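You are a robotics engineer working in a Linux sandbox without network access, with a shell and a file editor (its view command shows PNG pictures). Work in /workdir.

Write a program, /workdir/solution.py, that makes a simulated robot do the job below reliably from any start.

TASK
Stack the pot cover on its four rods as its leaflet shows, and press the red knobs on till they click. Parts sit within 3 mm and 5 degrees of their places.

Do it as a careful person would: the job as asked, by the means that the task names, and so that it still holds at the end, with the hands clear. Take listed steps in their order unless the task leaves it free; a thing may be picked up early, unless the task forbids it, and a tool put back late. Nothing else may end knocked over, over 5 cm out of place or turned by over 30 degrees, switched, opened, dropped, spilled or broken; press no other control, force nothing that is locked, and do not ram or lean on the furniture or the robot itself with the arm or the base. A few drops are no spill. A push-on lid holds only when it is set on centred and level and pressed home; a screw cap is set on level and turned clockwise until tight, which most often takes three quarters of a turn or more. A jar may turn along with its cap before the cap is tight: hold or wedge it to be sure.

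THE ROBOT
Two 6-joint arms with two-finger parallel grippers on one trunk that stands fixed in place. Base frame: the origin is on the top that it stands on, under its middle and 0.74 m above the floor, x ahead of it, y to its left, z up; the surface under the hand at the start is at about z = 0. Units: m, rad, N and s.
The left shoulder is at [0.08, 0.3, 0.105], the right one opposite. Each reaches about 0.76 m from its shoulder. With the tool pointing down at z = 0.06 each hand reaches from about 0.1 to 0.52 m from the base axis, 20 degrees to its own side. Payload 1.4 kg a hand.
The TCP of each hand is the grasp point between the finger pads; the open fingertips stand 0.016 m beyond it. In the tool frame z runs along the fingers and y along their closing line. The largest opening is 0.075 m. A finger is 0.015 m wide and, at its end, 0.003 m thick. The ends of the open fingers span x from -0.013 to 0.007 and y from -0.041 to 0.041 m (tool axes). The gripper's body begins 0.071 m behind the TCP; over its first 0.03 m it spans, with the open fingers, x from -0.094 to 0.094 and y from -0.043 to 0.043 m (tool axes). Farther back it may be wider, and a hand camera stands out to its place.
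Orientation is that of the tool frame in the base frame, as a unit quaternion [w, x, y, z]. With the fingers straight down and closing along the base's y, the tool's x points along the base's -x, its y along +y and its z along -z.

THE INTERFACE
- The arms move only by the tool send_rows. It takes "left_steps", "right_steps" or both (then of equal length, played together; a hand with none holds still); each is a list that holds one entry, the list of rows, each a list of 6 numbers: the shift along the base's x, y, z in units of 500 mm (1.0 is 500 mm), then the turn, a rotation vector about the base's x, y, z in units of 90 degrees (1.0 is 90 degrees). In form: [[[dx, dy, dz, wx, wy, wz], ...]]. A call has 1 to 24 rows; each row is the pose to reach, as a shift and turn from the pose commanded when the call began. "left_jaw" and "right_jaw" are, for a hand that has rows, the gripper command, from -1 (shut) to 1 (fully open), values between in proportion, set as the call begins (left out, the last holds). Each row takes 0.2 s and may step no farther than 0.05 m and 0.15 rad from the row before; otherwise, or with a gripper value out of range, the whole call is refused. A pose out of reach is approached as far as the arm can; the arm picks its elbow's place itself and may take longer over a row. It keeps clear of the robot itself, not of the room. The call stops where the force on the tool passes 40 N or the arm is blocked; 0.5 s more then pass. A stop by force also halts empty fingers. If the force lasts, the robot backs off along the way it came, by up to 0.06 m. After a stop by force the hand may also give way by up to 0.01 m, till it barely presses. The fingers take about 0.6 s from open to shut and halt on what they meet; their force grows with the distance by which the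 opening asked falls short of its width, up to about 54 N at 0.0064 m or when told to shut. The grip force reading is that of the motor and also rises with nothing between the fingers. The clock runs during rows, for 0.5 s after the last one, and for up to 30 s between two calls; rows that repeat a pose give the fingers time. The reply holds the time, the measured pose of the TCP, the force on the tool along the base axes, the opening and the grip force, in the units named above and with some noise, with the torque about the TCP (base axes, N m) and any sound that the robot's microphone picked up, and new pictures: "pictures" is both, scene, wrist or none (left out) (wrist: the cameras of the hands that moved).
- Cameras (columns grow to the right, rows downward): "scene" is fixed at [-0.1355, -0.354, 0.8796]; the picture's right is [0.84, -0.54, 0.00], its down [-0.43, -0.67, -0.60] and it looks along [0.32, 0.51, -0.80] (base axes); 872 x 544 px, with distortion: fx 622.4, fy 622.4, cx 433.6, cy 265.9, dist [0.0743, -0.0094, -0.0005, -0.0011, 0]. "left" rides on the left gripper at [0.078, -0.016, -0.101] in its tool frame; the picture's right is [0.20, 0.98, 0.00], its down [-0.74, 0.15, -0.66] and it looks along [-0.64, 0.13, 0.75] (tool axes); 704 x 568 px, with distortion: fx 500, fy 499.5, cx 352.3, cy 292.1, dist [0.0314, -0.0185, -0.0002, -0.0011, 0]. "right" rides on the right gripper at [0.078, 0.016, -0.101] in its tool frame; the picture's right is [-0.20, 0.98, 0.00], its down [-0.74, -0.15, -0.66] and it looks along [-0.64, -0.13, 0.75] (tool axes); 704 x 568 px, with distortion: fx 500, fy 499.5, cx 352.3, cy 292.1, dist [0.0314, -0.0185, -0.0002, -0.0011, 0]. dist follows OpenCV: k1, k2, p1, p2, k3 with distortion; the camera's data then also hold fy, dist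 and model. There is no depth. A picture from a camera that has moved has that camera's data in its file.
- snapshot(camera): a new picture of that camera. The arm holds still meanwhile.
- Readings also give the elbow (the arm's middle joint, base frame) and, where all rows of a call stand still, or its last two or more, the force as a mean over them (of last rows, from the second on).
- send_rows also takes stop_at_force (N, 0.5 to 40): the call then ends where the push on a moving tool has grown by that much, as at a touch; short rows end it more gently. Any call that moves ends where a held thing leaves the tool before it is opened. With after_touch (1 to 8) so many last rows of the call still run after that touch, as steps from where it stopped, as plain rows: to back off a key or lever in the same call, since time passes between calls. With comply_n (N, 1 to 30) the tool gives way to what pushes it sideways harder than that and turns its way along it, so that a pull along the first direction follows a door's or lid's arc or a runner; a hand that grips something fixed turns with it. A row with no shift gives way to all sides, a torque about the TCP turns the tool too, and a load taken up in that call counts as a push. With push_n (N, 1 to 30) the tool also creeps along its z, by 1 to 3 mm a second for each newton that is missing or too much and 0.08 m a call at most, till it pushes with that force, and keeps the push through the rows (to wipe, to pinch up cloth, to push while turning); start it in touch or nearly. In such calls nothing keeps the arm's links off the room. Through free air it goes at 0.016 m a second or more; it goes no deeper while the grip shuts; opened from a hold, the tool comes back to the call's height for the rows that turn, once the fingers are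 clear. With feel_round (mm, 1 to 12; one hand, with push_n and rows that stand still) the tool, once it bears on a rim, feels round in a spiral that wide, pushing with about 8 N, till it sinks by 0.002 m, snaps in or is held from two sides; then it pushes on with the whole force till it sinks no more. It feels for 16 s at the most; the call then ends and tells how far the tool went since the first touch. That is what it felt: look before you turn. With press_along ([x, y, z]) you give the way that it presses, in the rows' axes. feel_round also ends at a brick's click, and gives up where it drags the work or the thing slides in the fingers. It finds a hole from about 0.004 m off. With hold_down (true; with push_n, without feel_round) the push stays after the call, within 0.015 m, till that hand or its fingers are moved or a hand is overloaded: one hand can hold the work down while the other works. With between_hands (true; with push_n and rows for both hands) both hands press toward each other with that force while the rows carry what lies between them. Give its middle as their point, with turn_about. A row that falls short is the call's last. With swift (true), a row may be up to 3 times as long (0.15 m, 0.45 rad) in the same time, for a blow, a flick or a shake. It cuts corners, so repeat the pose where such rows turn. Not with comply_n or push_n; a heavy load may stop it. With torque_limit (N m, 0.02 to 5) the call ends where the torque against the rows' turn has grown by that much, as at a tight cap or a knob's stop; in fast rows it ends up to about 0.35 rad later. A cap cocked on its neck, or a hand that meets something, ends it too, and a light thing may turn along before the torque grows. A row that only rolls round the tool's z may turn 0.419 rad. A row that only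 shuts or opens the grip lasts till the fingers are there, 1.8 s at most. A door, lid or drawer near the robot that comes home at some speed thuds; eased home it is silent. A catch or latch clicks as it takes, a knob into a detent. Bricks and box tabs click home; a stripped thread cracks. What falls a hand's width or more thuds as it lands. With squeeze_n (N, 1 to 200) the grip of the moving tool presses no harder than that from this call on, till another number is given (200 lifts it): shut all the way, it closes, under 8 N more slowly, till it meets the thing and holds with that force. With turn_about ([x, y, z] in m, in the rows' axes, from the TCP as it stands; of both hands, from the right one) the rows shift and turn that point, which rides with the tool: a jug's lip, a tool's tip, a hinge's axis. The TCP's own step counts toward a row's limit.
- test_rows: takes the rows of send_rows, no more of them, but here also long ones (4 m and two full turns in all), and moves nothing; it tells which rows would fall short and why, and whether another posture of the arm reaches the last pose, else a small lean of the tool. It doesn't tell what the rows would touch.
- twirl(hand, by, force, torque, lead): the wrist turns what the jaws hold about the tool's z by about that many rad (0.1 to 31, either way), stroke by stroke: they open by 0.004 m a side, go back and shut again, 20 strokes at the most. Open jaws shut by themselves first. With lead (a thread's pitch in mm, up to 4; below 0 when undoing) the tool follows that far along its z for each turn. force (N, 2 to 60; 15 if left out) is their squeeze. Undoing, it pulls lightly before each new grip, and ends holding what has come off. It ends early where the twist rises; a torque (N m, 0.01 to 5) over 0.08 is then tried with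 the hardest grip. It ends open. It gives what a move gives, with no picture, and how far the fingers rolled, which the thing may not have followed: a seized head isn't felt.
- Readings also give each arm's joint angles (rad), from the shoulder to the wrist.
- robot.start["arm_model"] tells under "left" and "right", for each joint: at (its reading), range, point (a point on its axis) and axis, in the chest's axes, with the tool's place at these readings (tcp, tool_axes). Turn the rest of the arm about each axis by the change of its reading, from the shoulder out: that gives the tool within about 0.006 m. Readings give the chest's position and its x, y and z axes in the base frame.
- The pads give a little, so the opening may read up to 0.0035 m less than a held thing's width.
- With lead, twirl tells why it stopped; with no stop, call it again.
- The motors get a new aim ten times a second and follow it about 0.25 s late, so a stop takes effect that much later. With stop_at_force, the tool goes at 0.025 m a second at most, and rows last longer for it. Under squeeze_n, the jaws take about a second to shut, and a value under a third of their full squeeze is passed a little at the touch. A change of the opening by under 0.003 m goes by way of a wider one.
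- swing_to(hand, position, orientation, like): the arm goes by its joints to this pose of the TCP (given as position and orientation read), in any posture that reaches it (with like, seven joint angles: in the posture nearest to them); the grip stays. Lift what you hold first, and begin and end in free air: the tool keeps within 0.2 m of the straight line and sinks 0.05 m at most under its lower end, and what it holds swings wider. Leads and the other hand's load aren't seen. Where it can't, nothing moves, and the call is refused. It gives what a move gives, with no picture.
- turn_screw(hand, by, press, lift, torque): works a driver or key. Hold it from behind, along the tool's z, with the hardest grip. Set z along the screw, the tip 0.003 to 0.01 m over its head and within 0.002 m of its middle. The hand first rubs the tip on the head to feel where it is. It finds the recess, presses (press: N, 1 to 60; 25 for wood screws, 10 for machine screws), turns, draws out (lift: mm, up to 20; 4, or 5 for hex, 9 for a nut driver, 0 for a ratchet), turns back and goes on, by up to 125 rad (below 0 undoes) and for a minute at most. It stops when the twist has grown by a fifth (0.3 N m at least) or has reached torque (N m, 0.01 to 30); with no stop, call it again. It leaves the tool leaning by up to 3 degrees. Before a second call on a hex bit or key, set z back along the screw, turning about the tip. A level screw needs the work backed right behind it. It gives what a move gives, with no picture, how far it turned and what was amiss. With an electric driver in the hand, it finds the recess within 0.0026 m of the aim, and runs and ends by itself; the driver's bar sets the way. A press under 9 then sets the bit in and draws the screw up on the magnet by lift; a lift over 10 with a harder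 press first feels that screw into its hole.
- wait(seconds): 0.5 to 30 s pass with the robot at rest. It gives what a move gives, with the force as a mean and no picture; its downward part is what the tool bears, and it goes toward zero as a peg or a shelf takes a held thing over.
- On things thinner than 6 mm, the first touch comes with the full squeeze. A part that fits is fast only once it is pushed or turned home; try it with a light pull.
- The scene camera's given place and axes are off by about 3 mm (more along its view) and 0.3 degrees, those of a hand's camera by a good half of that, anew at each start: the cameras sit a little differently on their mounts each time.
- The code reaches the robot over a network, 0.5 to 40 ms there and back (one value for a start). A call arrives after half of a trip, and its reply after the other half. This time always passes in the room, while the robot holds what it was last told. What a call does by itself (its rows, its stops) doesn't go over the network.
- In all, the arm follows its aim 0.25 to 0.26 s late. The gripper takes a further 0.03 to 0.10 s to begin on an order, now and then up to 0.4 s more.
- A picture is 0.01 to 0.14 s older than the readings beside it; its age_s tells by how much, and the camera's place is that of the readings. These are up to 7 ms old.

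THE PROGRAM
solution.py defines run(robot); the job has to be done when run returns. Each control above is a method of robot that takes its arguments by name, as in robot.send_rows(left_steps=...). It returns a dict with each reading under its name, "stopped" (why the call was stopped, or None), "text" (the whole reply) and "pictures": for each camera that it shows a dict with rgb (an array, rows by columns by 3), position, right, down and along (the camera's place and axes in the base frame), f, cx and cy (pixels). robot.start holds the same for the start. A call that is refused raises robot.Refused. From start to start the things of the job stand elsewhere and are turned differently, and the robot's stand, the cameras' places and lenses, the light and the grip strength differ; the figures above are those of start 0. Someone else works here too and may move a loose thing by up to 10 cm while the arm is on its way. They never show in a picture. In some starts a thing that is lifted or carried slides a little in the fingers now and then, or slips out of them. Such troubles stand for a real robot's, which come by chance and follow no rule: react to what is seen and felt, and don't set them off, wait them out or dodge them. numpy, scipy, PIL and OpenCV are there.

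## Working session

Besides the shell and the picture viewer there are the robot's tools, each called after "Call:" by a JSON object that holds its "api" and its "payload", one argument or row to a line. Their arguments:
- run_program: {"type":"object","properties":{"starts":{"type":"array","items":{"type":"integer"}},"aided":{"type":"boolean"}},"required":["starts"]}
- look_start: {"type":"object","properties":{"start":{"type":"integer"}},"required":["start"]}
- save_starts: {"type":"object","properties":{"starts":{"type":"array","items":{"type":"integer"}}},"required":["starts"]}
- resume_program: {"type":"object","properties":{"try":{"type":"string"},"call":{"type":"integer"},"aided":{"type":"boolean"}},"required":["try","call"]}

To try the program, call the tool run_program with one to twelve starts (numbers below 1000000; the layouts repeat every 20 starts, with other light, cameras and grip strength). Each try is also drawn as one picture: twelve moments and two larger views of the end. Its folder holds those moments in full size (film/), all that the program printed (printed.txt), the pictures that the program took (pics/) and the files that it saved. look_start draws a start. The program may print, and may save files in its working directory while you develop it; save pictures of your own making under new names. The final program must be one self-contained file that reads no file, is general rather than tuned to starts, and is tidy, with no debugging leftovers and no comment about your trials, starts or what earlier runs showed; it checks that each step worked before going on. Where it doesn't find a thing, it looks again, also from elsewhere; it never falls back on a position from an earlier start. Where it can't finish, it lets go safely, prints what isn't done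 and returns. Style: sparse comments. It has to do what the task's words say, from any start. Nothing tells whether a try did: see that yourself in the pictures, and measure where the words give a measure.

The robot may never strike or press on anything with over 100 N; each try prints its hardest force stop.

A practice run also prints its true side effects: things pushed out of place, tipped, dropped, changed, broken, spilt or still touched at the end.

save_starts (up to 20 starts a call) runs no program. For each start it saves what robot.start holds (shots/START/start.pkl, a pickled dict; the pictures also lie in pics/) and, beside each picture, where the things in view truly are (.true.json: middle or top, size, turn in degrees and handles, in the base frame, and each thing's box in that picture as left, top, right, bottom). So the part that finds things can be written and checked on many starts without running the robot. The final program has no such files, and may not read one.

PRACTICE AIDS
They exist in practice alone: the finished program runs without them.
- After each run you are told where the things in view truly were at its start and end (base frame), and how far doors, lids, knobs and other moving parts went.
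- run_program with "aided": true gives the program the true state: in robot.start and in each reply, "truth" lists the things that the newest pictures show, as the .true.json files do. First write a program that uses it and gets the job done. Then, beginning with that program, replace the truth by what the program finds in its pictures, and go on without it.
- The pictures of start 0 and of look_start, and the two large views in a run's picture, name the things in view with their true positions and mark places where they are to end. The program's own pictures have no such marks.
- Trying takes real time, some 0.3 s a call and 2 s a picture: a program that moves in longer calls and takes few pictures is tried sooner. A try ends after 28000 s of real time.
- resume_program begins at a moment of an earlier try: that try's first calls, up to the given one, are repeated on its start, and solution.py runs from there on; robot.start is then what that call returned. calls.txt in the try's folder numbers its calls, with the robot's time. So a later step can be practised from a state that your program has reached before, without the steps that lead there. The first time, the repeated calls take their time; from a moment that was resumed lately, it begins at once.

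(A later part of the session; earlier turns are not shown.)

```bash
cd /workdir && cat src/00_head.py src/50_world.py src/60_arm.py
```

```text
"""Stacks the pot cover: yellow, blue and white slats over the four rods, then the red knobs.

The arms' readings are off by degrees, so each arm is calibrated against the cover's floor
with its own camera. Parts are located by fitting their edges, on the table and in the hand.
Poses are 4 x 4 matrices; units are m, rad and N.
"""
import dataclasses
import functools
import itertools

import cv2
import numpy as np
from scipy import ndimage
from scipy.linalg import block_diag
from scipy.spatial.transform import Rotation

LAYERS = ('yellow', 'blue', 'white', 'red')
SLAT_HALF = np.array([0.080, 0.014, 0.015])
CHAMFER = 0.001
HOLE_RADIUS = 0.0046
ROD_SPAN = 0.064
ROD_RADIUS = 0.004
ROD_TIP_RADIUS = 0.002
ROD_TOP = 0.131
FLOOR_HALF = 0.080
FLOOR_TOP = 0.0278
GROOVE = 0.0268
BRACKET = (0.0563, 0.0906, 0.020)
BOARD_MIDDLE = np.array([0.045, 0.0])
BOARD_HALF = np.array([0.16, 0.38])
BOARD_TOP = 0.012
TABLE_HALF = 0.67
TABLE_END = 0.44
BOARD_TINT = np.array([1.06, 1.0, 0.98])
CORNERS = np.array([[1, 1], [1, -1], [-1, -1], [-1, 1]])
X, Y, Z = np.eye(3)
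DEG = np.pi / 180
# ---------------------------------------------------------------- the robot's shape and the room

def slab(x0, y0, z0, x1, y1, z1):
    """Corners of the solid between a rectangle at z0 and another at z1."""
    return np.array([[(x0, x1)[k][i], (y0, y1)[k][j], (z0, z1)[k]]
                     for i, j, k in itertools.product((0, 1), repeat=3)], float)


# Sections through a finger: z, x from, x to, thickness.
FINGER = ((0.016, -0.004, 0.004, 0.003), (0.005, -0.0125, 0.005, 0.005), (-0.02, -0.032, 0.005, 0.0095),
          (-0.044, -0.060, 0.006, 0.018), (-0.057, -0.094, 0.006, 0.026), (-0.071, -0.094, 0.006, 0.026))


def hand_solids(opening, side):
    """The fingers, the body, the camera's stalk and the camera, in the tool frame."""
    w, y = opening / 2, -0.016 * side
    finger = [slab(a[1:3], (w, w + a[3]), a[0], b[1:3], (w, w + b[3]), b[0]) for a, b in zip(FINGER, FINGER[1:])]
    rest = [Box.spanning([-0.088, -0.044, -0.095], [0.0, 0.044, -0.065]),
            Box.spanning([-0.02, y / 2 - 0.012, -0.125], [0.075, y / 2 + 0.012, -0.106]),
            Box.spanning([0.068, y - 0.016, -0.126], [0.103, y + 0.016, -0.092])]
    return np.array([part * [1, s, 1] for part in finger for s in (1, -1)] + [box.corners() for box in rest])


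def skin(solids, spacing):
    """Points over the faces of the solids."""
    points = []
    for a, b, c, d in np.asarray(solids)[:, FACES].reshape(-1, 4, 3):
        u, v = (np.linspace(0, 1, int(max(np.linalg.norm(e), np.linalg.norm(f)) / spacing) + 2)
                for e, f in ((b - a, c - d), (d - a, c - b)))
        u, v = u[:, None, None], v[None, :, None]
        points.append(((a + u * (b - a)) * (1 - v) + (d + u * (c - d)) * v).reshape(-1, 3))
    return np.unique(np.vstack(points).round(5), axis=0)


@functools.cache
def hand_skin(opening, side):
    return skin(hand_solids(opening, side), 0.013)


def beam(a, b, radius):
    along = unit(b - a)
    across = unit(np.cross(along, Z) + 1e-6 * Y)
    pose = shift((a + b) / 2)
    pose[:3, :3] = np.c_[along, across, np.cross(along, across)]
    return Box(pose, [np.linalg.norm(b - a) / 2 + radius, radius, radius])


def distance_to_segment(points, a, b):
    d = (b - a)[..., None, :]
    offset = points - a[..., None, :]
    t = np.clip(np.sum(offset * d, -1) / np.sum(d * d, -1), 0, 1)
    return np.linalg.norm(offset - t[..., None] * d, axis=-1)


def clearance(points, radii, boxes, cap=0.04):
    """For each set of points, the least distance to the table top and the boxes."""
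    points = points.astype(np.float32)
    room = np.minimum((points[..., 2] - radii).min(-1), cap)
    low, high = points.min(1) - np.max(radii), points.max(1) + np.max(radii)
    for box in boxes:
        corners = box.corners()
        near = np.maximum(corners.min(0) - high, low - corners.max(0)).max(1) < room
        if near.any():
            room[near] = np.minimum(room[near], (box.distance(points[near]) - radii).min(-1))
    return room


class World:
    """What is known of the room: the fixtures, the loose parts and the parts in place."""

    MAST = [Box.spanning([-0.3, -0.055, 0], [0.055, 0.055, 0.12]),
            Box.spanning([-0.3, -0.04, 0], [0.03, 0.04, 1.0])]

    def __init__(self):
        self.floor = None
        self.loose = []
        self.stacked = []

    def board(self):
        return Box.spanning([*BOARD_MIDDLE - BOARD_HALF, -0.1], [*BOARD_MIDDLE + BOARD_HALF, BOARD_TOP], self.floor)

    def leaflet(self):
        foot = self.floor @ shift([BOARD_MIDDLE[0] + BOARD_HALF[0] + 0.004, 0, 0]) @ about(Y, 25 * DEG)
        return Box.spanning([0, -0.29, -0.02], [0.1, 0.29, 0.30], foot)

    def walls(self):
        return [Box.spanning([-1, TABLE_HALF, 0], [1, 1, 1], self.floor),
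                Box.spanning([TABLE_END, -1, 0], [1, 1, 1], self.floor)]

    def cover(self):
        return [Box(self.floor @ box.pose, box.half) for box in [FLOOR_BOX] + ROD_BOXES]

    def parts(self, without=()):
        return [part.box() for part in self.loose + self.stacked if part not in without]

    def obstacles(self, without=()):
        if self.floor is None:
            return self.MAST
        return self.MAST + self.walls() + [self.board(), self.leaflet()] + self.cover() + self.parts(without)

    def screens(self, without=()):
        return [box.corners() for box in self.cover() + self.parts(without) + self.MAST[:1] + [self.leaflet()]]

    def ground(self, points):
        local = (points[..., :2] - self.floor[:2, 3]) @ self.floor[:2, :2]
        return np.maximum(BOARD_TOP * (np.abs(local - BOARD_MIDDLE) < BOARD_HALF).all(-1),
                          FLOOR_TOP * (np.abs(local) < FLOOR_HALF).all(-1))

    def open_to_parts(self, xy):
        """False off the table and behind the leaflet's foot, where its drawings would pass for parts."""
        local = (xy - self.floor[:2, 3]) @ self.floor[:2, :2]
        behind = local[..., 0] > BOARD_MIDDLE[0] + BOARD_HALF[0] + 0.015
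        return ~behind & (xy[..., 0] > -0.05) & (np.abs(local[..., 1]) < TABLE_HALF)

    def likely(self, xy):
        """From 0 to 1, how likely places are to have a part: those on and round the board are."""
        off_board = self.board().distance(np.concatenate([xy, 0 * xy[..., :1]], -1))
        return np.exp(-np.maximum(off_board - 0.08, 0) / 0.04) * self.open_to_parts(xy)

    def free_seats(self, kind):
        """Where parts of a kind are still to go. The floor's grooves run along its y."""
        layer = LAYERS.index(kind)
        bottom = FLOOR_TOP + 2 * layer * SLAT_HALF[2]
        if kind == 'red':
            poses = [shift([*corner * ROD_SPAN, bottom + KNOB_HALF]) for corner in CORNERS]
        else:
            poses = [about(Z, (layer + 1) * np.pi / 2) @ shift([0, side * ROD_SPAN, bottom + SLAT_HALF[2]])
                     for side in (-1, 1)]
        return [Part(kind, pose) for pose in self.floor @ np.array(poses)
                if all(apart(pose, part.pose) > 0.01 for part in self.stacked)]
# ---------------------------------------------------------------- an arm

OPEN = 0.075
CLEAR = 0.03
SLIDE_ROOM = 0.02
LINK_RADII = (0.042, 0.040, 0.050, 0.036, 0.040, 0.032, 0.036)


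class Trouble(Exception):
    """A step did not go as it should."""


class Arm:
    def __init__(self, robot, name, world):
        self.robot, self.name, self.world = robot, name, world
        self.side = 1 if name == 'left' else -1
        self.chain = Chain(robot.start['arm_model'][name], np.array(robot.start['chest position']))
        self.calibration = Calibration(self.chain)
        self.other = None
        self.held = self.in_hand = self.as_gripped = self.hold_match = None
        self.lost = None
        self.clicked = False
        self.way_out = []
        self.read(robot.start)
        self.command = self.reading
        self.calibration.note_mount(inv(self.reading) @ given_pose(robot.start['pictures'][name]))
        self.outlook = View(robot.start['pictures'][name], None, None, [])
        self.rest = np.array([0, -0.35, 1.75, 1.45, 0, 0])

    def read(self, reply):
        self.time = reply['time_s']
        self.reading = self.chain.pose(self.chain.angles(reply[self.name + '_joint angles']))
        self.reading[:3, 3] = reply[self.name + '_position']
        self.q = self.chain.solve(self.reading)[0]
        self.opening = reply[self.name + '_gripper_width']
        self.force = np.array(reply.get(self.name + '_mean force', reply[self.name + '_force']))  # DBG

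    @property
    def pose(self):
        return self.calibration.tool(self.q)

    def bones(self, q):
        """Ends of the links, from the foot to the hand, and of the wrist's motor."""
        joints = self.chain.joints(q)
        frame = about(Z, q[..., 0]) @ about(Y, q[..., 1:4].sum(-1) - np.pi)
        shoulder, elbow, knuckle, wrist = np.moveaxis(joints, -2, 0)
        crook = elbow + 0.05 * np.cross(unit(knuckle - elbow), frame[..., :3, 1])
        palm = wrist - 0.055 * (frame @ about(X, q[..., 4]))[..., :3, 2]
        foot = np.broadcast_to(self.chain.base * [1, 1, 0], shoulder.shape)
        return [(foot, shoulder), (shoulder, elbow), (elbow, crook), (crook, knuckle), (knuckle, wrist),
                (wrist, palm), (wrist, wrist + 0.07 * frame[..., :3, 0])]

    def links(self, q):
        return [beam(a, b, r) for (a, b), r in zip(self.bones(q), LINK_RADII)]

    def at_rest(self):
        hand = Box.spanning([-0.1, -0.07, -0.13], [0.11, 0.07, 0.02], self.chain.pose(self.rest))
        return self.links(self.rest) + [hand]

    def choose_rest(self):
        """Turns the resting posture as far outward as the walls allow."""
        q = np.array([[self.side * heading, *self.rest[1:]] for heading in np.linspace(0.8, 0, 5)])
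        self.rest = q[self.room(q, OPEN, cap=CLEAR).argmax()]

    def solids(self):
        return [box.corners() for box in self.links(self.q)] + list(
            carry(self.pose, hand_solids(self.opening, self.side)))

    def room(self, q, opening, load=None, without=(), cap=0.04):
        """Clearance of the arm and its load at each of the joint readings, the other arm at rest."""
        local = hand_skin(round(opening, 3), self.side)
        margins = np.clip(0.1 * (FINGER[0][0] - local[:, 2]), 0, 0.005)
        if load is not None:
            local, margins = np.vstack([local, load]), np.r_[margins, np.full(len(load), SLIDE_ROOM)]
        hand = carry(self.calibration.tool(q), local)
        bones = self.bones(q)
        counts = (6, 2, 7, 2, 2, 2)
        balls = np.concatenate([np.linspace(a, b, n + 1, axis=1)[:, 1:] for (a, b), n in zip(bones[1:], counts)], 1)
        boxes = self.world.obstacles(without) + self.other.at_rest()
        own = [distance_to_segment(hand[:, ::4], *bone).min(1) - 0.055 for bone in bones[:2]]
        return np.minimum.reduce([clearance(hand, margins, boxes, cap),
                                  clearance(balls, np.repeat(LINK_RADII[1:], counts) + 0.01, boxes, cap)] + own)

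    def crowding(self, tools):
        """How far the hand intrudes on the space round the arms' feet, from which the robot may hold it back."""
        hand = carry(tools, hand_skin(OPEN, self.side)[::3])
        feet = [distance_to_segment(hand, arm.chain.base - 0.1 * Z, arm.chain.base + 0.06 * Z)
                for arm in (self, self.other)]
        return np.maximum(0.075 - np.min(feet, (0, 2)), 0)

    def load(self):
        return None if self.held is None else carry(self.in_hand, self.held.skin)

    def rows(self, poses):
        return [(gap(self.command, np.array(poses)) / ([0.5] * 3 + [np.pi / 2] * 3)).tolist()]

    def send(self, poses, opening=None, **options):
        """Plays the poses, given as the motors read them."""
        if opening is not None:
            options[self.name + '_jaw'] = float(np.clip(2 * opening / OPEN - 1, -1, 1))
        try:
            reply = self.robot.send_rows(**{self.name + '_steps': self.rows(poses)}, **options)
        except self.robot.Refused as refusal:
            raise Trouble(f'a move was refused: {refusal}') from refusal
        self.read(reply)
        self.other.read(reply)
        self.clicked |= any(word in str(reply.get('heard')) for word in ('snap', 'click'))
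        self.command = self.reading if reply['stopped'] else poses[-1]
        if self.held is not None and self.opening < 0.02:
            name, self.held, self.lost = self.held.name, None, self.pose[:3, 3]
            raise Trouble(f'the {name} has left the fingers')
        return reply

    def follow(self, poses, opening=None):
        """Plays poses through free air. If the arm does not get there, it backs off the way it came."""
        way, fault = np.array([self.command, *poses]), None
        for within in (0.005, 0.008):
            for chunk in np.array_split(poses, -(-len(poses) // 24)):
                fault = fault or self.send(chunk, opening)['stopped']
            miss = gap(way[-1], self.reading)
            if not fault and np.linalg.norm(miss[:3]) < within and np.linalg.norm(miss[3:]) < 7 * within:
                self.command = nudged(self.command, 0.15 * miss)
                return
            trace('  short', mm(miss))  # DBG
            self.command = self.reading
            poses = self.straight(way[-1])
        reached = np.linalg.norm(gap(self.reading, way) * [1, 1, 1, 0.2, 0.2, 0.2], axis=1).argmin()
        self.send(self.straight(way[max(reached - 2, 0)]))
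        raise Trouble(f'the {self.name} arm {fault or "fell short"}')

    def spaced(self, corners, steps):
        """Joint readings along a path, in steps of one length or of one for each stretch."""
        fine = np.vstack([np.linspace(a, b, 25) for a, b in zip(corners, corners[1:])])
        poses = self.chain.pose(fine)
        d = gap(poses[:-1], poses[1:])
        lengths = np.maximum(np.linalg.norm(d[:, :3], axis=1), np.linalg.norm(d[:, 3:], axis=1) / 3)
        rows = np.r_[0, np.cumsum(lengths / np.broadcast_to(steps, len(corners) - 1).repeat(25)[1:])]
        marks = np.linspace(0, rows[-1], int(rows[-1]) + 2)[1:]
        return np.array([np.interp(marks, rows, column) for column in fine.T]).T

    def way_clear(self, q, opening):
        """Joint readings that climb from a tight place into the open."""
        way, room = [q], self.room(q[None], opening, self.load())[0]
        while room < CLEAR and len(way) < 15:
            across = about(Z, way[-1][0])[:3, 1]
            steps = np.array([[*0.012 * unit([x, y, z]), *pitch * across] for x, y, z, pitch
                              in itertools.product((0, -1, 1), (0, -1, 1), (2, 0.4), (0, -0.04, 0.04))])
            options, slack = self.chain.solve(nudged(self.chain.pose(way[-1]), steps))
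            rooms = self.room(options, opening, self.load())
            best = (rooms + 0.4 * steps[:, 2] - 0.07 * np.abs(steps[:, 3:] @ across) + np.minimum(slack, 0.04)).argmax()
            if slack[best] < 0 or rooms[best] < min(room, 0.004):
                break
            way.append(options[best])
            room = rooms[best]
        return way

    def crossing(self, start, goal, opening, detours):
        """The shortest path found that keeps clear, or the clearest one, and by how much it keeps clear."""
        ends = self.room(np.array([start, goal]), opening, self.load())
        random = np.random.default_rng(0)
        paths = [[start, goal]]
        for k in range(detours):
            spread = np.array([0.3, 0.25, 0.25, 0.3, 0.3, 0.5]) * random.uniform(0.1, 1.2)
            lift = np.array([0, -0.35, -0.15, -0.1, 0, 0]) * random.uniform(0.1, 1.5)
            vias = [start + f * (goal - start) + lift + spread * random.normal(size=6)
                    for f in ((0.5,), (0.15, 0.85), (0.0, 1.0))[k % 3]]
            paths.append([start, *np.clip(vias, self.chain.limits[0] + 0.1, self.chain.limits[1] - 0.1), goal])
        best = (None, -np.inf)
        for path in sorted(paths, key=lambda p: np.linalg.norm(np.diff(p, axis=0), axis=1).sum()):
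            q = self.spaced(path, 0.02)
            solved, slack = self.chain.solve(self.chain.pose(q))
            if np.abs(solved - q).max() > 1e-3 or (slack[2:] < 0).any():
                continue
            gone = np.arange(1, len(q) + 1)
            need = np.minimum(CLEAR, np.minimum(ends[0] + 0.003 * gone, ends[1] + 0.003 * gone[::-1])) - 0.005
            spare = (self.room(q, opening, self.load()) - need).min()
            if spare > best[1]:
                best = (path, spare)
            if spare >= 0:
                break
        return best

    def route(self, goal, opening=None):
        """Poses that lead to the joint readings, the more slowly the less room there is."""
        start = np.clip(self.chain.solve(self.command)[0], *self.chain.limits)
        opening = max(self.opening, opening or 0)
        path, spare = self.crossing(start, goal, opening, 0)
        if spare < 0:
            out, back = self.way_clear(start, opening), self.way_clear(goal, opening)
            path, spare = self.crossing(out[-1], back[-1], opening, 120)
            if spare < -0.012:
                raise Trouble(f'no clear way for the {self.name} arm')
            path = out[:-1] + path + back[-2::-1]
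        q = np.vstack([start, self.spaced(path, 0.012)])
        room = self.room(q, opening, self.load())
        if room.min() < min(room[0], room[-1], 0.006) - 0.003:
            raise Trouble(f'no clear way for the {self.name} arm')
        return self.chain.pose(self.spaced(q, np.clip(room[1:] + 0.008, 0.014, 0.042)))

    def travel(self, goal, opening=None):
        self.other.park()
        self.follow(self.route(goal, opening), opening)

    def go(self, true, opening=None):
        self.travel(self.calibration.solve(true)[0], opening)

    def go_near(self, true):
        self.travel(self.way_clear(self.calibration.solve(true)[0], self.opening)[-1])

    def park(self):
        if np.abs(self.rest - self.q).max() > 0.05:
            self.follow(self.route(self.rest))

    def straight(self, *aims, step=0.02):
        poses = []
        for start, aim in zip((self.command,) + aims, aims):
            d = gap(start, aim)
            count = int(max(np.linalg.norm(d[:3]), np.linalg.norm(d[3:]) / 3) / step) + 1
            poses += [nudged(start, d * k / count) for k in range(1, count + 1)]
        return np.array(poses)

    def aim(self, true):
        return self.chain.pose(self.calibration.solve(true)[0])

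    def glide(self, *way, step=0.02):
        self.follow(self.straight(*map(self.aim, way), step=step))

    def settle(self, true, within):
        """Leads the command on until friction lets the tool reach the pose."""
        for _ in range(4):
            miss = gap(self.reading, self.aim(true))
            trace('  settle', mm(miss))  # DBG
            if np.linalg.norm(miss[:2]) < within and np.abs(miss[2:] * [0.3, 0.04, 0.04, 0.07]).max() < within:
                return
            self.send(self.straight(nudged(self.command, miss)))

    def ease(self, way, force, tries=3):
        """Moves slowly along poses. False if a push of that force halts the tool short of the last."""
        for _ in range(tries):
            before = self.reading
            aims = [nudged(self.command, gap(self.reading, self.aim(true))) for true in way]
            reply = self.send(self.straight(*aims, step=0.01), stop_at_force=force)
            trace('  ease', mm(gap(self.pose, way[-1])), self.force)  # DBG
            if apart(self.pose, way[-1]) < (0.002 if reply['stopped'] else 0.004):
                return True
            if apart(before, self.reading) < 0.002:
                break
        return False

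    def grip(self, opening):
        self.send([self.command], opening)

    def hold(self, part, in_hand):
        self.held, self.in_hand, self.as_gripped, self.hold_match = part, in_hand, in_hand, np.inf

    def release(self, opening):
        self.held = None
        self.grip(opening)

    def withdraw(self):
        """Leaves a tight place by the way that led there."""
        way = [pose for pose in self.way_out if pose[2, 3] > self.pose[2, 3] + 0.003]
        if way:
            self.glide(*way, step=0.014)
        self.way_out = []

    def recover(self):
        for _ in range(3):
            try:
                if self.held is not None:
                    self.send([self.command])
                self.withdraw()
                return
            except Trouble as trouble:
                print(f'Trouble: {trouble}.')
        self.way_out = []

    def in_the_way(self, camera):
        """The solids of the robot and its load that a camera on this hand, at this pose, may have before it."""
        tool = camera @ inv(self.calibration.mount())
        boxes = self.links(self.q)[:2] + ([Box(tool @ self.in_hand, self.held.half)] if self.held else [])
        return (self.other.solids() + list(carry(tool, hand_solids(self.opening, self.side)[:-2]))
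                + [box.corners() for box in boxes])

    def picture(self):
        picture = self.send([self.command], pictures='wrist')['pictures'][self.name]
        given = given_pose(picture)
        self.calibration.note_mount(inv(self.reading) @ given)
        pose, cov = self.calibration.expect(given)
        return View(picture, pose, cov, self.in_the_way(pose))

    def preview(self, q, camera):
        """The outlook that the open hand's camera would have at these joint readings."""
        self.outlook.pose = camera
        self.outlook.robot = [box.corners() for box in self.other.at_rest() + self.links(q)[:2]]
        self.outlook.robot += list(carry(camera @ inv(self.calibration.mount()), hand_solids(OPEN, self.side)[:-2]))
        return self.outlook

    def look(self):
        """A view from the hand. It checks the hold and, where it shows the floor, improves the calibration."""
        view = self.picture()
        pose = view.pose  # DBG
        if self.held is not None:
            view.robot.pop()
            self.check_hold(view)
            view.robot = self.in_the_way(view.pose)
        seen = locate_camera(view, self.world.floor, view.cov, [box.corners() for box in self.world.parts()])
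        if seen is not None:
            before = self.calibration.mount()
            self.calibration.learn(view.given, *seen)
            if self.held is not None:
                self.in_hand = self.calibration.mount() @ inv(before) @ self.in_hand
            view.robot, view.cov = self.in_the_way(view.pose), self.calibration.expect(view.given)[1]
        balance(view, self.world)
        trace('  look', len(Rec.now.views), self.name, seen is not None, round(getattr(view, 'match', 0), 2), mm(gap(pose, view.pose)))  # DBG
        keep_view(view, self.world, self.name, self)  # DBG
        return view

    def check_hold(self, view):
        """Measures how the part lies in the fingers."""
        tool = view.pose @ inv(self.calibration.mount())
        fit = fit_held(view, self.held, tool, self.in_hand, self.hold_match)
        trace('  in hand', fit.match, fit.share, mm(gap(self.in_hand, inv(tool) @ fit.pose)))  # DBG
        if fit.match < 0.45:
            return
        self.in_hand, self.hold_match = inv(tool) @ fit.pose, max(fit.match, 0.68)
        if self.held.is_knob:
            # A knob's size tells its distance poorly, so the grip is trusted unless the knob visibly moved.
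            ray = unit(gap(self.calibration.mount(), self.in_hand)[:3])
            back = gap(self.in_hand, self.as_gripped)[:3]
            doubt = max(0.001, 0.6 * np.linalg.norm(np.cross(back, ray)))
            self.in_hand = shift(ray * (back @ ray) / (1 + (doubt / 0.002) ** 2)) @ self.in_hand

    def viewpoints(self, target, distances, bearing=(0, -0.27, 1)):
        """Joint readings from which the camera sees the target past the fingers, and its poses."""
        bearing = unit(bearing)
        aside = about(unit(np.cross(bearing, Z)), angle_between(bearing, Z))
        ways = [(slant, azimuth) for slant in range(0, 49, 12) for azimuth in range(0, 360, 30 if slant else 360)]
        rays = np.array([about(Z, a * DEG) @ about(Y, s * DEG) @ about(Z, -a * DEG) @ DOWN for s, a in ways])
        frames = (rays[:, None] @ about(Z, np.arange(0, 360, 15) * DEG)).reshape(-1, 4, 4)
        cameras = np.concatenate([shift(target) @ frames @ shift(-d * Z) @ aside for d in distances])
        q, slack = self.calibration.solve(cameras @ inv(self.calibration.mount()), 0)
        usable = (slack > 0.12) & (np.abs(q[:, 4]) < 0.9)
        return q[usable], cameras[usable]

    def effort(self, q, start=None):
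        return np.abs((q - (self.q if start is None else start)) * [1.3, 1, 1, 1, 1, 0.8]).max(-1)

    def first_clear(self, q, cost, need=0.03):
        order = np.argsort(cost)
        for batch in np.array_split(order, len(order) // 30 + 1):
            if len(batch):
                clear = batch[self.room(q[batch], OPEN, self.load()) >= need]
                if len(clear):
                    return clear[0]
        return None
```

```bash
cd /workdir && cat dev/d.py; ls runs/014_start35 runs/014_start35/pics | head -30; cd dev && python3 d.py 014_start35 "[29,30,31,32,33,34,35,39,40]" 3 0.75
```

```text
"""Dataset helpers."""
from u import *
from lib import *
import lib
def load(run):
    d=glob.glob(f'/workdir/runs/{run}*')[0]
    st,log,views=pickle.load(open(d+'/log.pkl','rb'))
    for cam in ('left','right','scene'):
        F=sorted(glob.glob(f'{d}/pics/*_{cam}.png'))[1:];P=[l[2]['pictures'][cam] for l in log if cam in l[2]['pictures']]
        for f,p in zip(F,P):
            if 'rgb' not in p: p['rgb']=cv2.imread(f)[...,::-1].copy()
    return st,log,views
def mkview(log,v):
    reply=log[v['call']-1][2]
    view=View(reply['pictures'][v['cam']],v['pose'],v['cov'],list(v['robot']));view.truth=reply.get('truth')
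    W=World();W.floor=v['floor'];W.loose=[Part(k,p) for k,p in v['loose']];W.stacked=[Part(k,p) for k,p in v['stacked']]
    balance(view,W)
    return view,W
def draw(im,v,part,c=(0,255,0),solids=()):
    e,_=edges_in_view(v,part.outline,part.pose,solids)
    for u in v.project(e[:,:3]): cv2.circle(im,tuple((u*4).round().astype(int)),4,c,-1,cv2.LINE_AA,2)
def img(v,label=None):
    im=v.image.astype(np.uint8).copy()
    if label is not None: cv2.putText(im,str(label),(8,30),0,1,(255,0,255),2)
    return im
if __name__=='__main__':
    st,log,views=load(sys.argv[1]);ims=[]
    for i in eval(sys.argv[2]):
        v,W=mkview(log,views[i]);im=img(v,i)
        if views[i]['held']: v.robot.pop();draw(im,v,Part(views[i]['held'][0],v.pose@inv(views[i]['mount'])@views[i]['held'][1]))
        ims.append(im)
    montage(ims,int(sys.argv[3]),'/tmp/m.png',float(sys.argv[4]))
runs/014_start35:
calls.txt
film
film.png
log.pkl
pics
printed.txt
solution.py
trace.txt

runs/014_start35/pics:
000_left.json
000_left.png
000_right.json
000_right.png
000_scene.json
000_scene.png
001_scene.json
001_scene.png
004_scene.json
004_scene.png
007_left.json
007_left.png
011_left.json
011_left.png
014_left.json
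014_left.png
018_left.json
018_left.png
022_right.json
```

View /tmp/m.png

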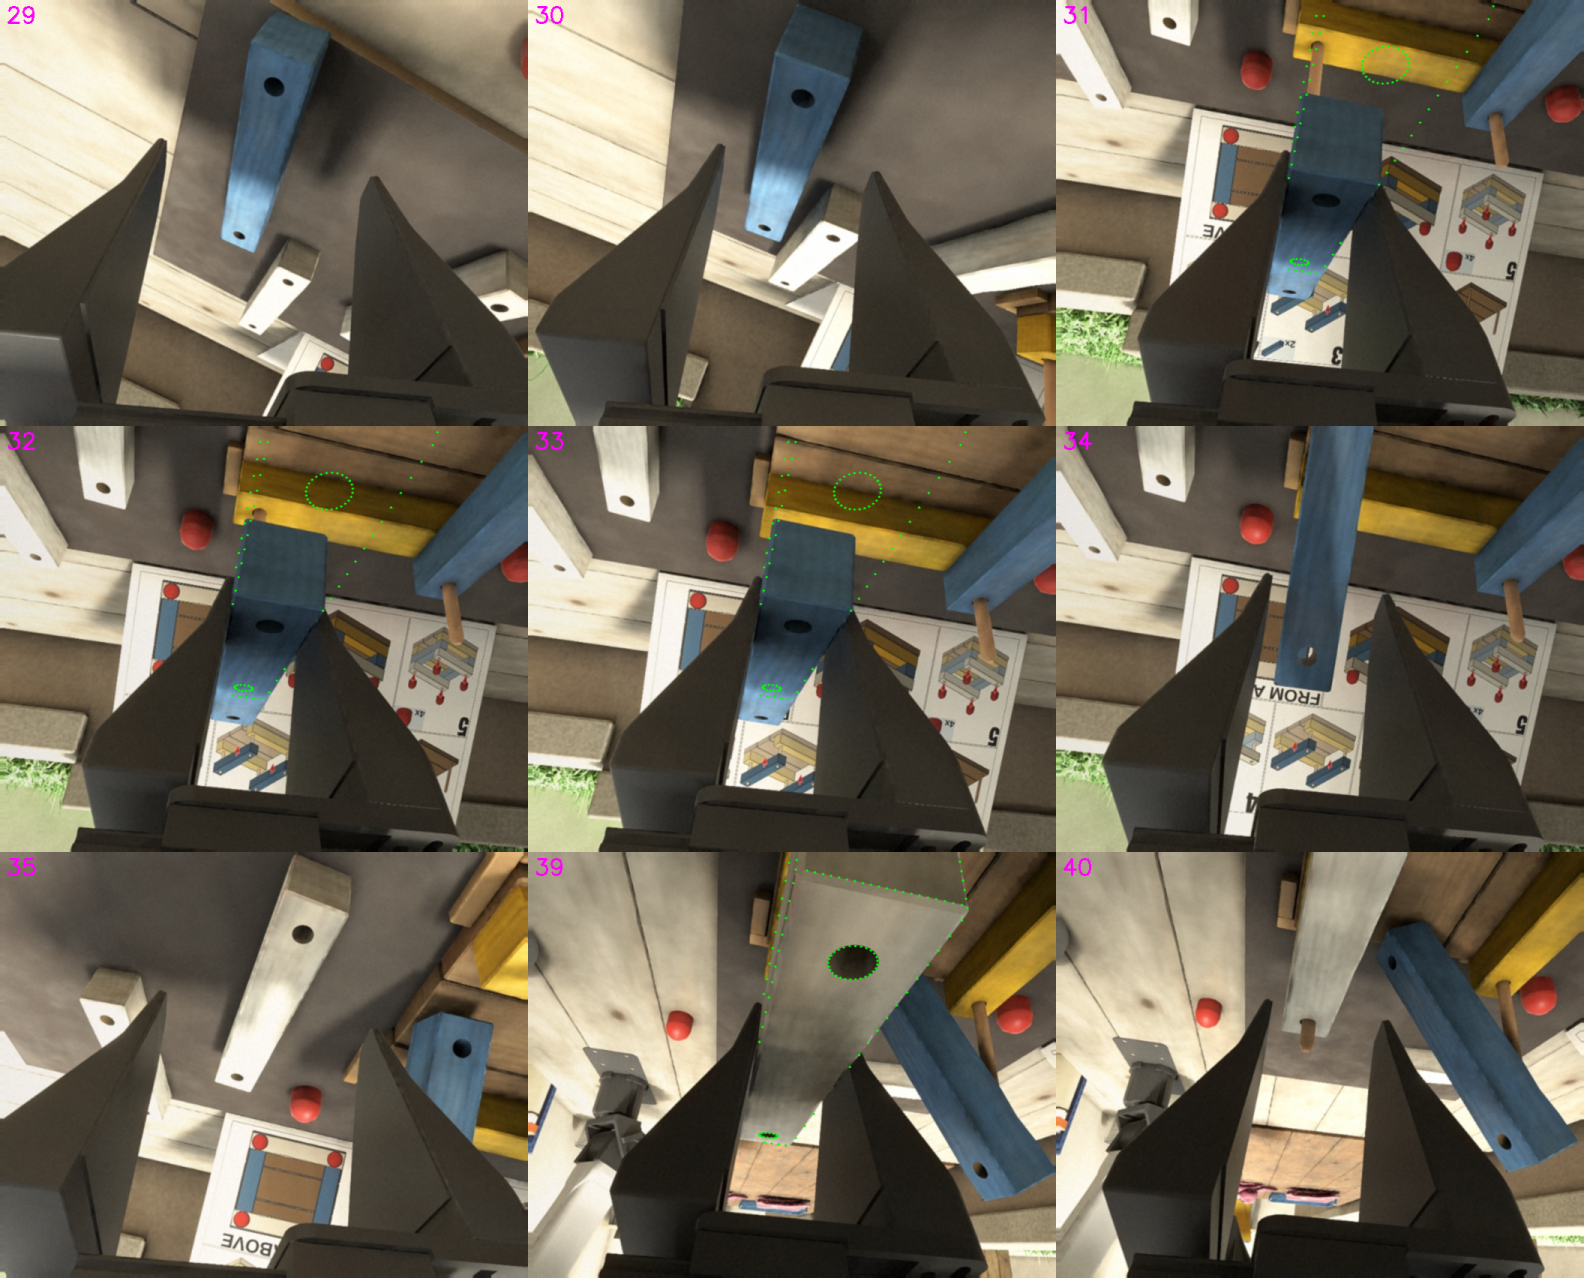

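```bash
cd /workdir && cat src/45_parts.py
```

```text
# ---------------------------------------------------------------- slats and knobs

KNOB_RADIUS = 0.013
KNOB_HALF = 0.0135
KNOB_PROFILE = ((0.013, 0.0), (0.013, 0.014), (0.011, 0.021), (0.0063, 0.0255), (0.0001, 0.027))
KNOB_HOLE = 0.004


def knob_surface(count):
    return np.vstack([ring([0, 0, z - KNOB_HALF], r, count)[:, :3] for r, z in KNOB_PROFILE])


KNOB_SURFACE = knob_surface(64)


def knob_outline(eye):
    along = unit(-eye)
    across = unit(np.cross(along, [0.36, 0.48, 0.8]))
    flat = (KNOB_SURFACE - eye) @ np.c_[across, np.cross(along, across), along]
    flat = flat[:, :2] / flat[:, 2:]
    hull = cv2.convexHull((1000 * flat).astype(np.float32), returnPoints=False)[:, 0]
    hull = np.r_[hull, hull[0]]
    length = np.r_[0, np.cumsum(np.linalg.norm(np.diff(flat[hull], axis=0), axis=1))]
    length /= length[-1]
    before, here, after = (np.array([np.interp((np.arange(56) / 56 + d) % 1, length, column)
                                     for column in KNOB_SURFACE[hull].T]).T for d in (-0.01, 0, 0.01))
    edges = [np.c_[here, unit(after - before), np.full(len(here), RED_STEP)]]
    if unit(eye + KNOB_HALF * Z)[2] < -0.15:
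        edges.append(ring(-KNOB_HALF * Z, KNOB_HOLE, 12))
    return np.vstack(edges)


SLAT_HOLES = np.array([[x * ROD_SPAN, 0, z * SLAT_HALF[2]] for x, z in CORNERS])
SLAT_EDGES = np.array([np.roll([X, a * Y, b * Z], axis, 1) for axis in range(3) for a, b in CORNERS])


def bar_outline(eye):
    """The visible edges of a slat, with points spaced evenly as seen from the eye."""
    along, a, b = np.moveaxis(SLAT_EDGES, 1, 0)
    corner = (a + b) * SLAT_HALF
    sight_a, sight_b = (np.sum((eye - corner) * face, 1) for face in (a, b))
    inner = (sight_a > 0) & (sight_b > 0)
    on_a = np.where(inner, sight_a < sight_b, (sight_a > 0) != (sight_a + sight_b > 0))[:, None]
    middle = corner - CHAMFER * (on_a * b + (1 - on_a) * a)
    foot, half = along @ eye, along @ SLAT_HALF - CHAMFER
    distance = np.linalg.norm(middle + foot[:, None] * along - eye, axis=1)
    low, high = np.arctan2(-half - foot, distance), np.arctan2(half - foot, distance)
    span = (high - low) * ((sight_a > 0) | (sight_b > 0)) * np.where(along[:, 0], 1, 2)
    counts = np.ceil(120 * span / max(span.sum(), 1e-6)).astype(int)
    k = np.repeat(np.arange(len(counts)), counts)
    share = (np.cumsum(counts)[k] - np.arange(len(k)) - 0.5) / counts[k]
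    offset = foot[k] + distance[k] * np.tan(low[k] + share * (high - low)[k])
    return np.c_[middle[k] + offset[:, None] * along[k], along[k], np.full(len(k), STEP)]


def slat_outline(eye):
    holes = [ring(hole, HOLE_RADIUS, 14 if np.linalg.norm(eye - hole) > 0.11 else 28) for hole in SLAT_HOLES
             if unit(eye - hole)[2] * np.sign(hole[2]) > 0.15]
    return np.vstack([bar_outline(eye)] + holes)


def balance(view, world):
    """Takes out of the view's colours the cast that the grey board shows."""
    grid = np.array(list(itertools.product(np.linspace(-0.95, 0.95, 20), np.linspace(-0.97, 0.97, 45))))
    points = carry(world.floor, np.c_[BOARD_MIDDLE + grid * BOARD_HALF, np.full(len(grid), BOARD_TOP)])
    points = points[view.shows(points, world.screens(), 0.008)]
    if len(points) > 20:
        grey = np.median(sample(view.image, view.project(points)), 0) + 1
        gain = np.clip(BOARD_TINT * grey[1] / grey, 0.82, 1.2)
        unclipped = np.clip((254 - view.image) / 15, 0, 1)
        view.colours = np.minimum(view.image * (1 + (gain - 1) * unclipped), 255).astype(np.float32)


def likeness(rgb, kind):
    """From 0 to 1, how well colours match a kind of part."""
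    r, g, b = rgb[..., 0], rgb[..., 1], rgb[..., 2]
    if kind == 'red':
        margin = np.minimum((r - g) / (r + 12) - 0.33, (r + b - 2 * g) / (r + 12) - 0.2)
    elif kind == 'yellow':
        margin = np.minimum((2 * g - b - r) / (r + 12) - 0.11, (r - g) / (r + 12) + 0.08)
    elif kind == 'blue':
        margin = (b - r) / (b + 12) - 0.22
    else:
        most = np.maximum(np.maximum(r, g), b)
        margin = np.minimum(0.18 - (most - np.minimum(np.minimum(r, g), b)) / (most + 12), (most - 70) / 200)
    return np.clip(0.5 + margin / 0.14, 0, 1)


@functools.cache
def part_skin(is_knob):
    return knob_surface(12) if is_knob else skin([Box(np.eye(4), SLAT_HALF).corners()], 0.011)


class Part:
    def __init__(self, kind, pose, match=0.0, sharpness=0.0):
        self.kind, self.pose = kind, pose
        self.match, self.sharpness = match, sharpness
        self.is_knob = kind == 'red'
        self.name = 'knob' if self.is_knob else kind + ' slat'
        self.half = np.array([KNOB_RADIUS, KNOB_RADIUS, KNOB_HALF]) if self.is_knob else SLAT_HALF
        self.outline = knob_outline if self.is_knob else slat_outline
        self.failures = []
        self.certain = True

    @property
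    def skin(self):
        return part_skin(self.is_knob)

    def box(self):
        return Box(self.pose, self.half)

    def tilt(self):
        return np.arccos(np.clip(self.pose[2, 2] if self.is_knob else abs(self.pose[2, 2]), -1, 1))

    def colour_share(self, view, solids=()):
        """How much of it the view shows, and how much of that has its colour."""
        grid = np.array(list(itertools.product(np.linspace(-1, 1, 3 if self.is_knob else 15), (-1, 0, 1), (-1, 1))))
        points = carry(self.pose, grid * self.half * ([0.45] * 3 if self.is_knob else [0.95, 0.5, 0.5]))
        seen = view.shows(points, solids)
        if not seen.any():
            return 0.0, 0.0
        return seen.mean(), likeness(sample(view.colours, view.project(points[seen])), self.kind).mean()


def face_up(part):
    """The part's frame, for a slat turned so that z is its uppermost face, and whether that has the holes."""
    if part.is_knob:
        return part.pose, True
    frames = part.pose @ about(X, np.arange(4) * np.pi / 2)
    k = frames[:, 2, 2].argmax()
    return frames[k], k % 2 == 0


def levelled(part):
    up = face_up(part)[0][:3, 2]
    return nudged(part.pose, np.r_[0, 0, 0, unit(np.cross(up, Z)) * angle_between(up, Z)])


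def hole_evidence(view, pose, holes, solids):
    """Above 0 where the view shows dark holes at these places on the pose's z faces, below 0 where it shows none."""
    total = 0.0
    eye = carry(inv(pose), [view.eye])[0]
    for hole in holes:
        points = carry(pose, np.vstack([ring(hole, r, 10)[:, :3] for r in (0.0018, 0.009)]))
        breadth = unit(eye - hole)[2] * np.sign(hole[2]) * 2 * HOLE_RADIUS * view.scale(points[0])
        if breadth > 1.5 and view.shows(points[:10], solids).all():
            light = sample(view.image, view.project(points)) + 10
            ratio = (np.median(light[:10], 0) / np.median(light[10:], 0)).min()
            total += min(breadth, 10) * np.clip((0.84 - ratio) / 0.14, -1, 1)
    return total


def rested(world, pose, points):
    points = carry(pose, points)
    return shift((world.ground(points) - points[:, 2]).max() * Z) @ pose


def sighted(view, pose, pixel):
    """The pose moved, at its own height, to where the pixel shows it."""
    return shift(view.at_height(pixel, pose[2, 3]) - pose[:3, 3]) @ pose


def leanings(world, pose, points):
    """The pose lying level and, where it overhangs the board's edge, leaning from it."""
    poses = [rested(world, pose, points)]
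    local = carry(inv(world.floor) @ pose, points)[:, :2] - BOARD_MIDDLE
    outside = np.abs(local) - BOARD_HALF
    if outside.max(1).min() < 0.004 and outside.mean(0).max() > -0.008:
        k = outside.mean(0).argmax()
        edge = np.cross(Z, world.floor[:3, k] * np.sign(local[0, k]))
        reach = outside[:, k].max()
        angle = np.arcsin(min(BOARD_TOP / max(reach, 1e-3), 0.55))
        poses += [rested(world, nudged(pose, np.r_[0, 0, 0, angle * edge]), points),
                  shift(-BOARD_TOP * Z * (poses[0][2, 3] > 0.02)) @ poses[0]]
    return poses


def unrest(world, poses, points):
    """How far poses are from lying on the ground: sunk into it, or with no support on one side."""
    points = carry(poses, points)
    height = np.minimum.reduce([points[..., 2], world.board().distance(points), world.cover()[0].distance(points)])
    sides = (points[0] - poses[0, :3, 3]) @ ring([0, 0, 0], 1, 8)[:, :3].T > -0.004
    support = np.where(sides, height[..., None], np.inf).min(1).max(1)
    return np.maximum(support, 0) + np.maximum(-height.min(1), 0)


def grounded(view, world, part):
    """Slides the part along the line of sight to where it rests. False if it then does not."""
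    ray = part.pose[:3, 3] - view.eye
    blur = 0.002 + np.sqrt(view.doubt(part.pose[:3, 3])[2, 2])
    steps = np.linspace(-3, 3, 31)
    poses = shift(steps[:, None] * ray * (0.004 + 0.02 * np.linalg.norm(ray))) @ part.pose
    cost = steps ** 2 + (unrest(world, poses, part.skin) / blur) ** 2
    if cost.min() > 12:
        return False
    part.pose = poses[cost.argmin()]
    if face_up(part)[0][2, 2] > np.cos(3.5 * DEG):
        part.pose = levelled(part)
    poses = shift(np.linspace(-0.005, 0.005, 21)[:, None] * Z) @ part.pose
    part.pose = poses[(unrest(world, poses, part.skin) - 0.1 * poses[:, 2, 3]).argmin()]
    return True


def slat_guesses(view, world, kind):
    """Places and headings at which a bar of the kind's colour stands out."""
    plan = Plan(0.004)
    if kind == 'white':
        image, z = np.log(view.image.min(2) + 20), 0.035
    else:
        image, z = likeness(view.colours, kind), 0.024
    flat, inside = plan.flatten(view, cv2.GaussianBlur(image, (0, 0), 1.0), z)
    rim = np.min([plan.along(flat, [offset]) for offset in ring([0, 0, 0], 0.0095, 8)[:, :2]], 0)
    holes = np.tanh(4 * np.maximum(ndimage.maximum_filter(rim - flat, 3), 0))
    flat = cv2.GaussianBlur(flat, (0, 0), 0.8)
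    yaws, scores = np.arange(0, 180, 6) * DEG, []
    for yaw in yaws:
        u, v = about(Z, yaw)[:2, :2].T
        line = plan.along(flat, np.linspace(-0.018, 0.018, 5)[:, None] * u)
        bar = plan.along(line, [-0.007 * v, 0 * v, 0.007 * v])
        sides = [plan.along(line, [s * (0.022 if kind == 'white' else 0.03) * v]) for s in (-1, 1)]
        rise = np.minimum(bar - sides[0], bar - sides[1]) + 0.15 * (2 * bar - sides[0] - sides[1])
        ends = plan.along(flat, [0.075 * u, -0.075 * u]) - plan.along(flat, [0.092 * u, -0.092 * u])
        drilled = np.minimum(plan.along(holes, [ROD_SPAN * u]), plan.along(holes, [-ROD_SPAN * u]))
        scores.append(plan.along(np.tanh(2 * rise), [-0.055 * u, 0 * u, 0.055 * u]) + 0.4 * np.tanh(2 * ends) + drilled)
    best = np.max(scores, 0) * inside * world.likely(plan.xy) ** 0.3
    peaks = np.argwhere((best == ndimage.maximum_filter(best, 13)) & (best > 0.25))
    peaks = sorted(map(tuple, peaks), key=lambda p: -best[p])
    guesses = [shift([*plan.xy[p], z]) @ about(Z, yaws[np.argmax([s[p] for s in scores])]) for p in peaks]
    spine = np.linspace(-0.07, 0.07, 9)[:, None] * X
    leaflet = [world.leaflet().corners()]
    return [g for g in guesses if view.shows(carry(g, spine), leaflet).mean() > 0.5][:6 if kind == 'white' else 4]


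def sharpness(view, fit):
    """About the inverse of the fit's error in millimetres."""
    middle = fit.pose[:3, 3]
    return fit.share ** 2 / (1000 / view.scale(middle) + 100 * np.sqrt(np.trace(view.doubt(middle)[:3, :3])))


def fit_bar(view, kind, starts, cov, reaches, solids):
    """Fits of a slat's edges from the best places round the starting poses, the best fit first."""
    found = []
    for pose in starts:
        edges, _ = edges_in_view(view, bar_outline, pose, solids)
        if len(edges) > 25:
            for score, move in view.best_shifts(edges, 0.016 * view.scale(pose[:3, 3]), 3):
                moved = sighted(view, pose, view.project(pose[:3, 3]) + move)
                found.append((score + 0.3 * Part(kind, moved).colour_share(view, solids)[1], moved))
    fits = [Fit([view], bar_outline, pose, pose, cov, reaches, solids)
            for _, pose in sorted(found, key=lambda f: -f[0])[:max(9, len(starts) // 2)]]
    return sorted(fits, key=lambda fit: -fit.match)


def fit_slat(view, world, kind, starts, solids):
    """The slat that best explains the edges round the starting poses, or None. It may lean on something."""
    cov = np.diag([0.012, 0.012, 0.002, 0.05, 0.05, 0.08]) ** 2 + view.doubt(starts[0][:3, 3])
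    pixels = view.scale(starts[0][:3, 3]) / 1000
    reaches = np.maximum(np.array([4, 3, 2, 1.5, 1, 1]) * pixels, 2)
    starts = [nudged(start, np.r_[0, 0, 0, 0, 0, yaw * DEG]) @ about(X, roll * DEG)
              for start in starts for yaw, roll in ((-4, 0), (0, 0), (4, 0), (-2, 90), (2, 90))]
    fits = fit_bar(view, kind, starts, cov, reaches, solids)
    if not fits or fits[0].match < (0.35 if kind == 'white' else 0.2):
        return None
    pose = fits[0].pose
    if fits[0].match < 0.68 and pixels > 1 and Part(kind, pose).colour_share(view, solids)[1] > 0.7:
        level = face_up(Part(kind, levelled(Part(kind, pose))))[0]
        starts = [rested(world, level @ about(Y, pitch) @ about(X, roll * DEG), part_skin(False))
                  for roll in range(-30, 46, 15) for pitch in (-0.18, -0.09, 0, 0.09, 0.18)]
        starts = [sighted(view, start, view.project(pose[:3, 3])) for start in starts]
        for fit in fit_bar(view, kind, starts, 3 * cov, reaches, solids)[:1]:
            pose = fit.pose if fit.match > max(fits[0].match + 0.08, 0.55) else pose
    rolled = pose @ about(X, np.pi / 2)
    evidence = [hole_evidence(view, p, SLAT_HOLES, solids) for p in (pose, rolled)]
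    pose = (pose, rolled)[int(evidence[1] > evidence[0])]
    fit = Fit([view], slat_outline, pose, pose, cov, reaches[2:], solids)
    colours = [Part(name, fit.pose).colour_share(view, solids)[1] for name in LAYERS[:3]]
    part = Part(LAYERS[np.argmax(np.multiply(colours, [1.5, 1.5, 1]))], fit.pose, fit.match, sharpness(view, fit))
    rests = grounded(view, world, part)
    part.info = (fit.match, fit.share, *evidence, max(colours), rests)  # DBG
    part.certain = max(evidence) > 2 or part.kind != 'white'
    if not part.certain and world.leaflet().distance(part.pose[:3, 3]) < 0.03:
        return None
    odd = not rests or face_up(part)[0][2, 2] < np.cos(32 * DEG)
    needed = 0.45 + 0.2 * (1 - fit.share) + 0.1 * (max(evidence) < 2) + 0.1 * (not part.certain) + 0.22 * odd
    return part if fit.match > needed and fit.share > 0.5 and max(evidence) > -2 and max(colours) > 0.45 else None


def knob_guesses(view, world):
    """Middles of the red blobs that have a knob's size."""
    red = (likeness(view.colours, 'red') > 0.5).astype(np.uint8)
    red = ndimage.binary_fill_holes(cv2.morphologyEx(cv2.medianBlur(red, 3), cv2.MORPH_CLOSE, np.ones((9, 9))))
    depth = cv2.distanceTransform(np.pad(red, 1).astype(np.uint8), cv2.DIST_L2, 5)[1:-1, 1:-1].copy()
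    blob, guesses = np.argwhere(red)[:, ::-1], []
    while depth.max() > 3:
        v, u = np.unravel_index(depth.argmax(), depth.shape)
        radius = depth[v, u]
        cv2.circle(depth, (int(u), int(v)), int(1.3 * radius) + 1, 0, -1)
        spot = view.at_height([u, v], BOARD_TOP + KNOB_HALF)
        expected = KNOB_RADIUS * view.scale(spot)
        if 0.55 < radius / expected < 1.6 and world.open_to_parts(spot[:2]):
            middle = np.array([u, v])
            for _ in range(3):
                middle = blob[np.linalg.norm(blob - middle, axis=1) < 1.2 * expected].mean(0)
            guesses.append(middle)
    return guesses


def fit_knob(view, world, middle, solids):
    """The knob, upright, leaning or lying, that best explains the blob round a pixel."""
    spot = view.at_height(middle, world.ground(view.at_height(middle, BOARD_TOP + KNOB_HALF)) + KNOB_HALF)
    pixels = view.scale(spot) / 1000
    reaches = np.maximum(np.array([4, 3, 2, 1.2, 0.8, 0.8]) * pixels, 2)
    starts = [(np.eye(4), np.eye(3) * 1e-5, 0.06)]
    for heading in about(Z, np.arange(0, 360, 30) * DEG):
        swing = heading[:3, :3] @ np.diag([0.002, 0.1, 0.3]) ** 2 @ heading[:3, :3].T
        starts.append((heading @ about(Y, 97 * DEG), swing, 0))
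        if pixels > 1.5:
            starts.append((heading @ about(Y, 40 * DEG), swing, -0.05))
    ray, fits = view.rays(middle), []
    for rotation, swing, bias in starts:
        cov = view.doubt(spot) + block_diag(0.003 ** 2 * np.eye(3) + 0.015 ** 2 * np.outer(ray, ray), swing)
        fit = Fit([view], knob_outline, shift(spot) @ rotation, shift(spot) @ rotation, cov, reaches, solids)
        fits.append((fit.match + bias + 0.015 * hole_evidence(view, fit.pose, [-KNOB_HALF * Z], solids), fit))
    fit = max(fits, key=lambda f: f[0])[1]
    part = Part('red', fit.pose, fit.match, sharpness(view, fit))
    rests = grounded(view, world, part)
    colour = part.colour_share(view, solids)[1]
    part.info = (fit.match, fit.share, fits[0][1].match, colour, rests)  # DBG
    return part if fit.match > (0.45 if rests else 0.7) and fit.share > 0.5 and colour > 0.6 else None


def refit(view, part, starts, cov, solids):
    """The best fit of a part that is expected near the first of the poses, or else near another."""
    pixels = view.scale(starts[0][:3, 3]) / 1000
    reaches = np.maximum(np.array([4, 3, 2, 1.5, 1, 0.7, 0.7]) * pixels, 2)
    fits = [Fit([view], part.outline, starts[0], starts[0], cov, reaches[3:], solids)]
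    fits += [Fit([view], part.outline, pose, pose, cov, reaches, solids) for pose in starts]
    enough = max(0.8 * fits[0].count, 12)
    return max(fits, key=lambda fit: fit.match * min(fit.count / enough, 1) - 3 * apart(fit.pose, starts[0]))


def fit_held(view, part, tool, in_hand, usual_match):
    """Fits a part between the pads. Where that is worse than usual, it tries poses that a slide could give."""
    def merit(fit):
        d = gap(prior, fit.pose)
        return fit.match * min(fit.count / enough, 1) - 0.002 * d @ inv(slide) @ d

    axes, prior = np.kron(np.eye(2), tool[:3, :3]), tool @ in_hand
    spread = np.array([0.005, 0.001, 0.004, 0.004, 0.06 if part.is_knob else 0.1, 0.004])
    slide, loose = (axes @ np.diag(spread * [k, 1, k, 1, k, 1]) ** 2 @ axes.T for k in (1, 5))
    fit = Fit([view], part.outline, prior, prior, slide, (6, 4, 3, 3))
    if fit.match > usual_match - 0.03:
        return fit
    random, enough = np.random.default_rng(0), max(0.8 * fit.count, 12)
    for k in range(250):
        if k >= 100 and fit.match > 0.68:
            break
        if k < 24 or k % 5 < 1 + 2 * (fit.match < 0.68):
            around, scatter, reaches = prior, (1 + k % 3) * slide, (24, 16, 11, 8, 6, 4, 3, 3)
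        else:
            around, reaches = fit.pose, (11, 8, 6, 4, 3, 3)[k % 3:]
            scatter = inv(fit.information / (30, 300)[k % 2] + 2 * inv(slide))
        start = nudged(around, np.linalg.cholesky(scatter) @ random.normal(size=6))
        fit = max(fit, Fit([view], part.outline, start, prior, loose, reaches), key=merit)
    return fit


def find_parts(view, world, kinds=LAYERS):
    solids = world.screens(world.loose)
    found = [fit_knob(view, world, guess, solids) for guess in knob_guesses(view, world)]
    found += [fit_slat(view, world, part.kind, [part.pose], solids) for part in world.loose
              if not part.is_knob and part.colour_share(view, solids)[0] > 0.5]
    for kind in sorted(set(kinds) - {'red'}):
        for guess in slat_guesses(view, world, kind):
            middle = view.project(guess[:3, 3] - (0.012 if kind == 'white' else 0) * Z)
            starts = [sighted(view, pose, middle) for pose in leanings(world, guess, part_skin(False))]
            found.append(fit_slat(view, world, kind, starts, solids))
    parts = []
    for part in sorted(filter(None, found), key=lambda p: -p.match):
        if all(other.box().distance(part.pose[:3, 3]) > 0.004 for other in parts + world.stacked):
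            parts.append(part)
    return parts
```

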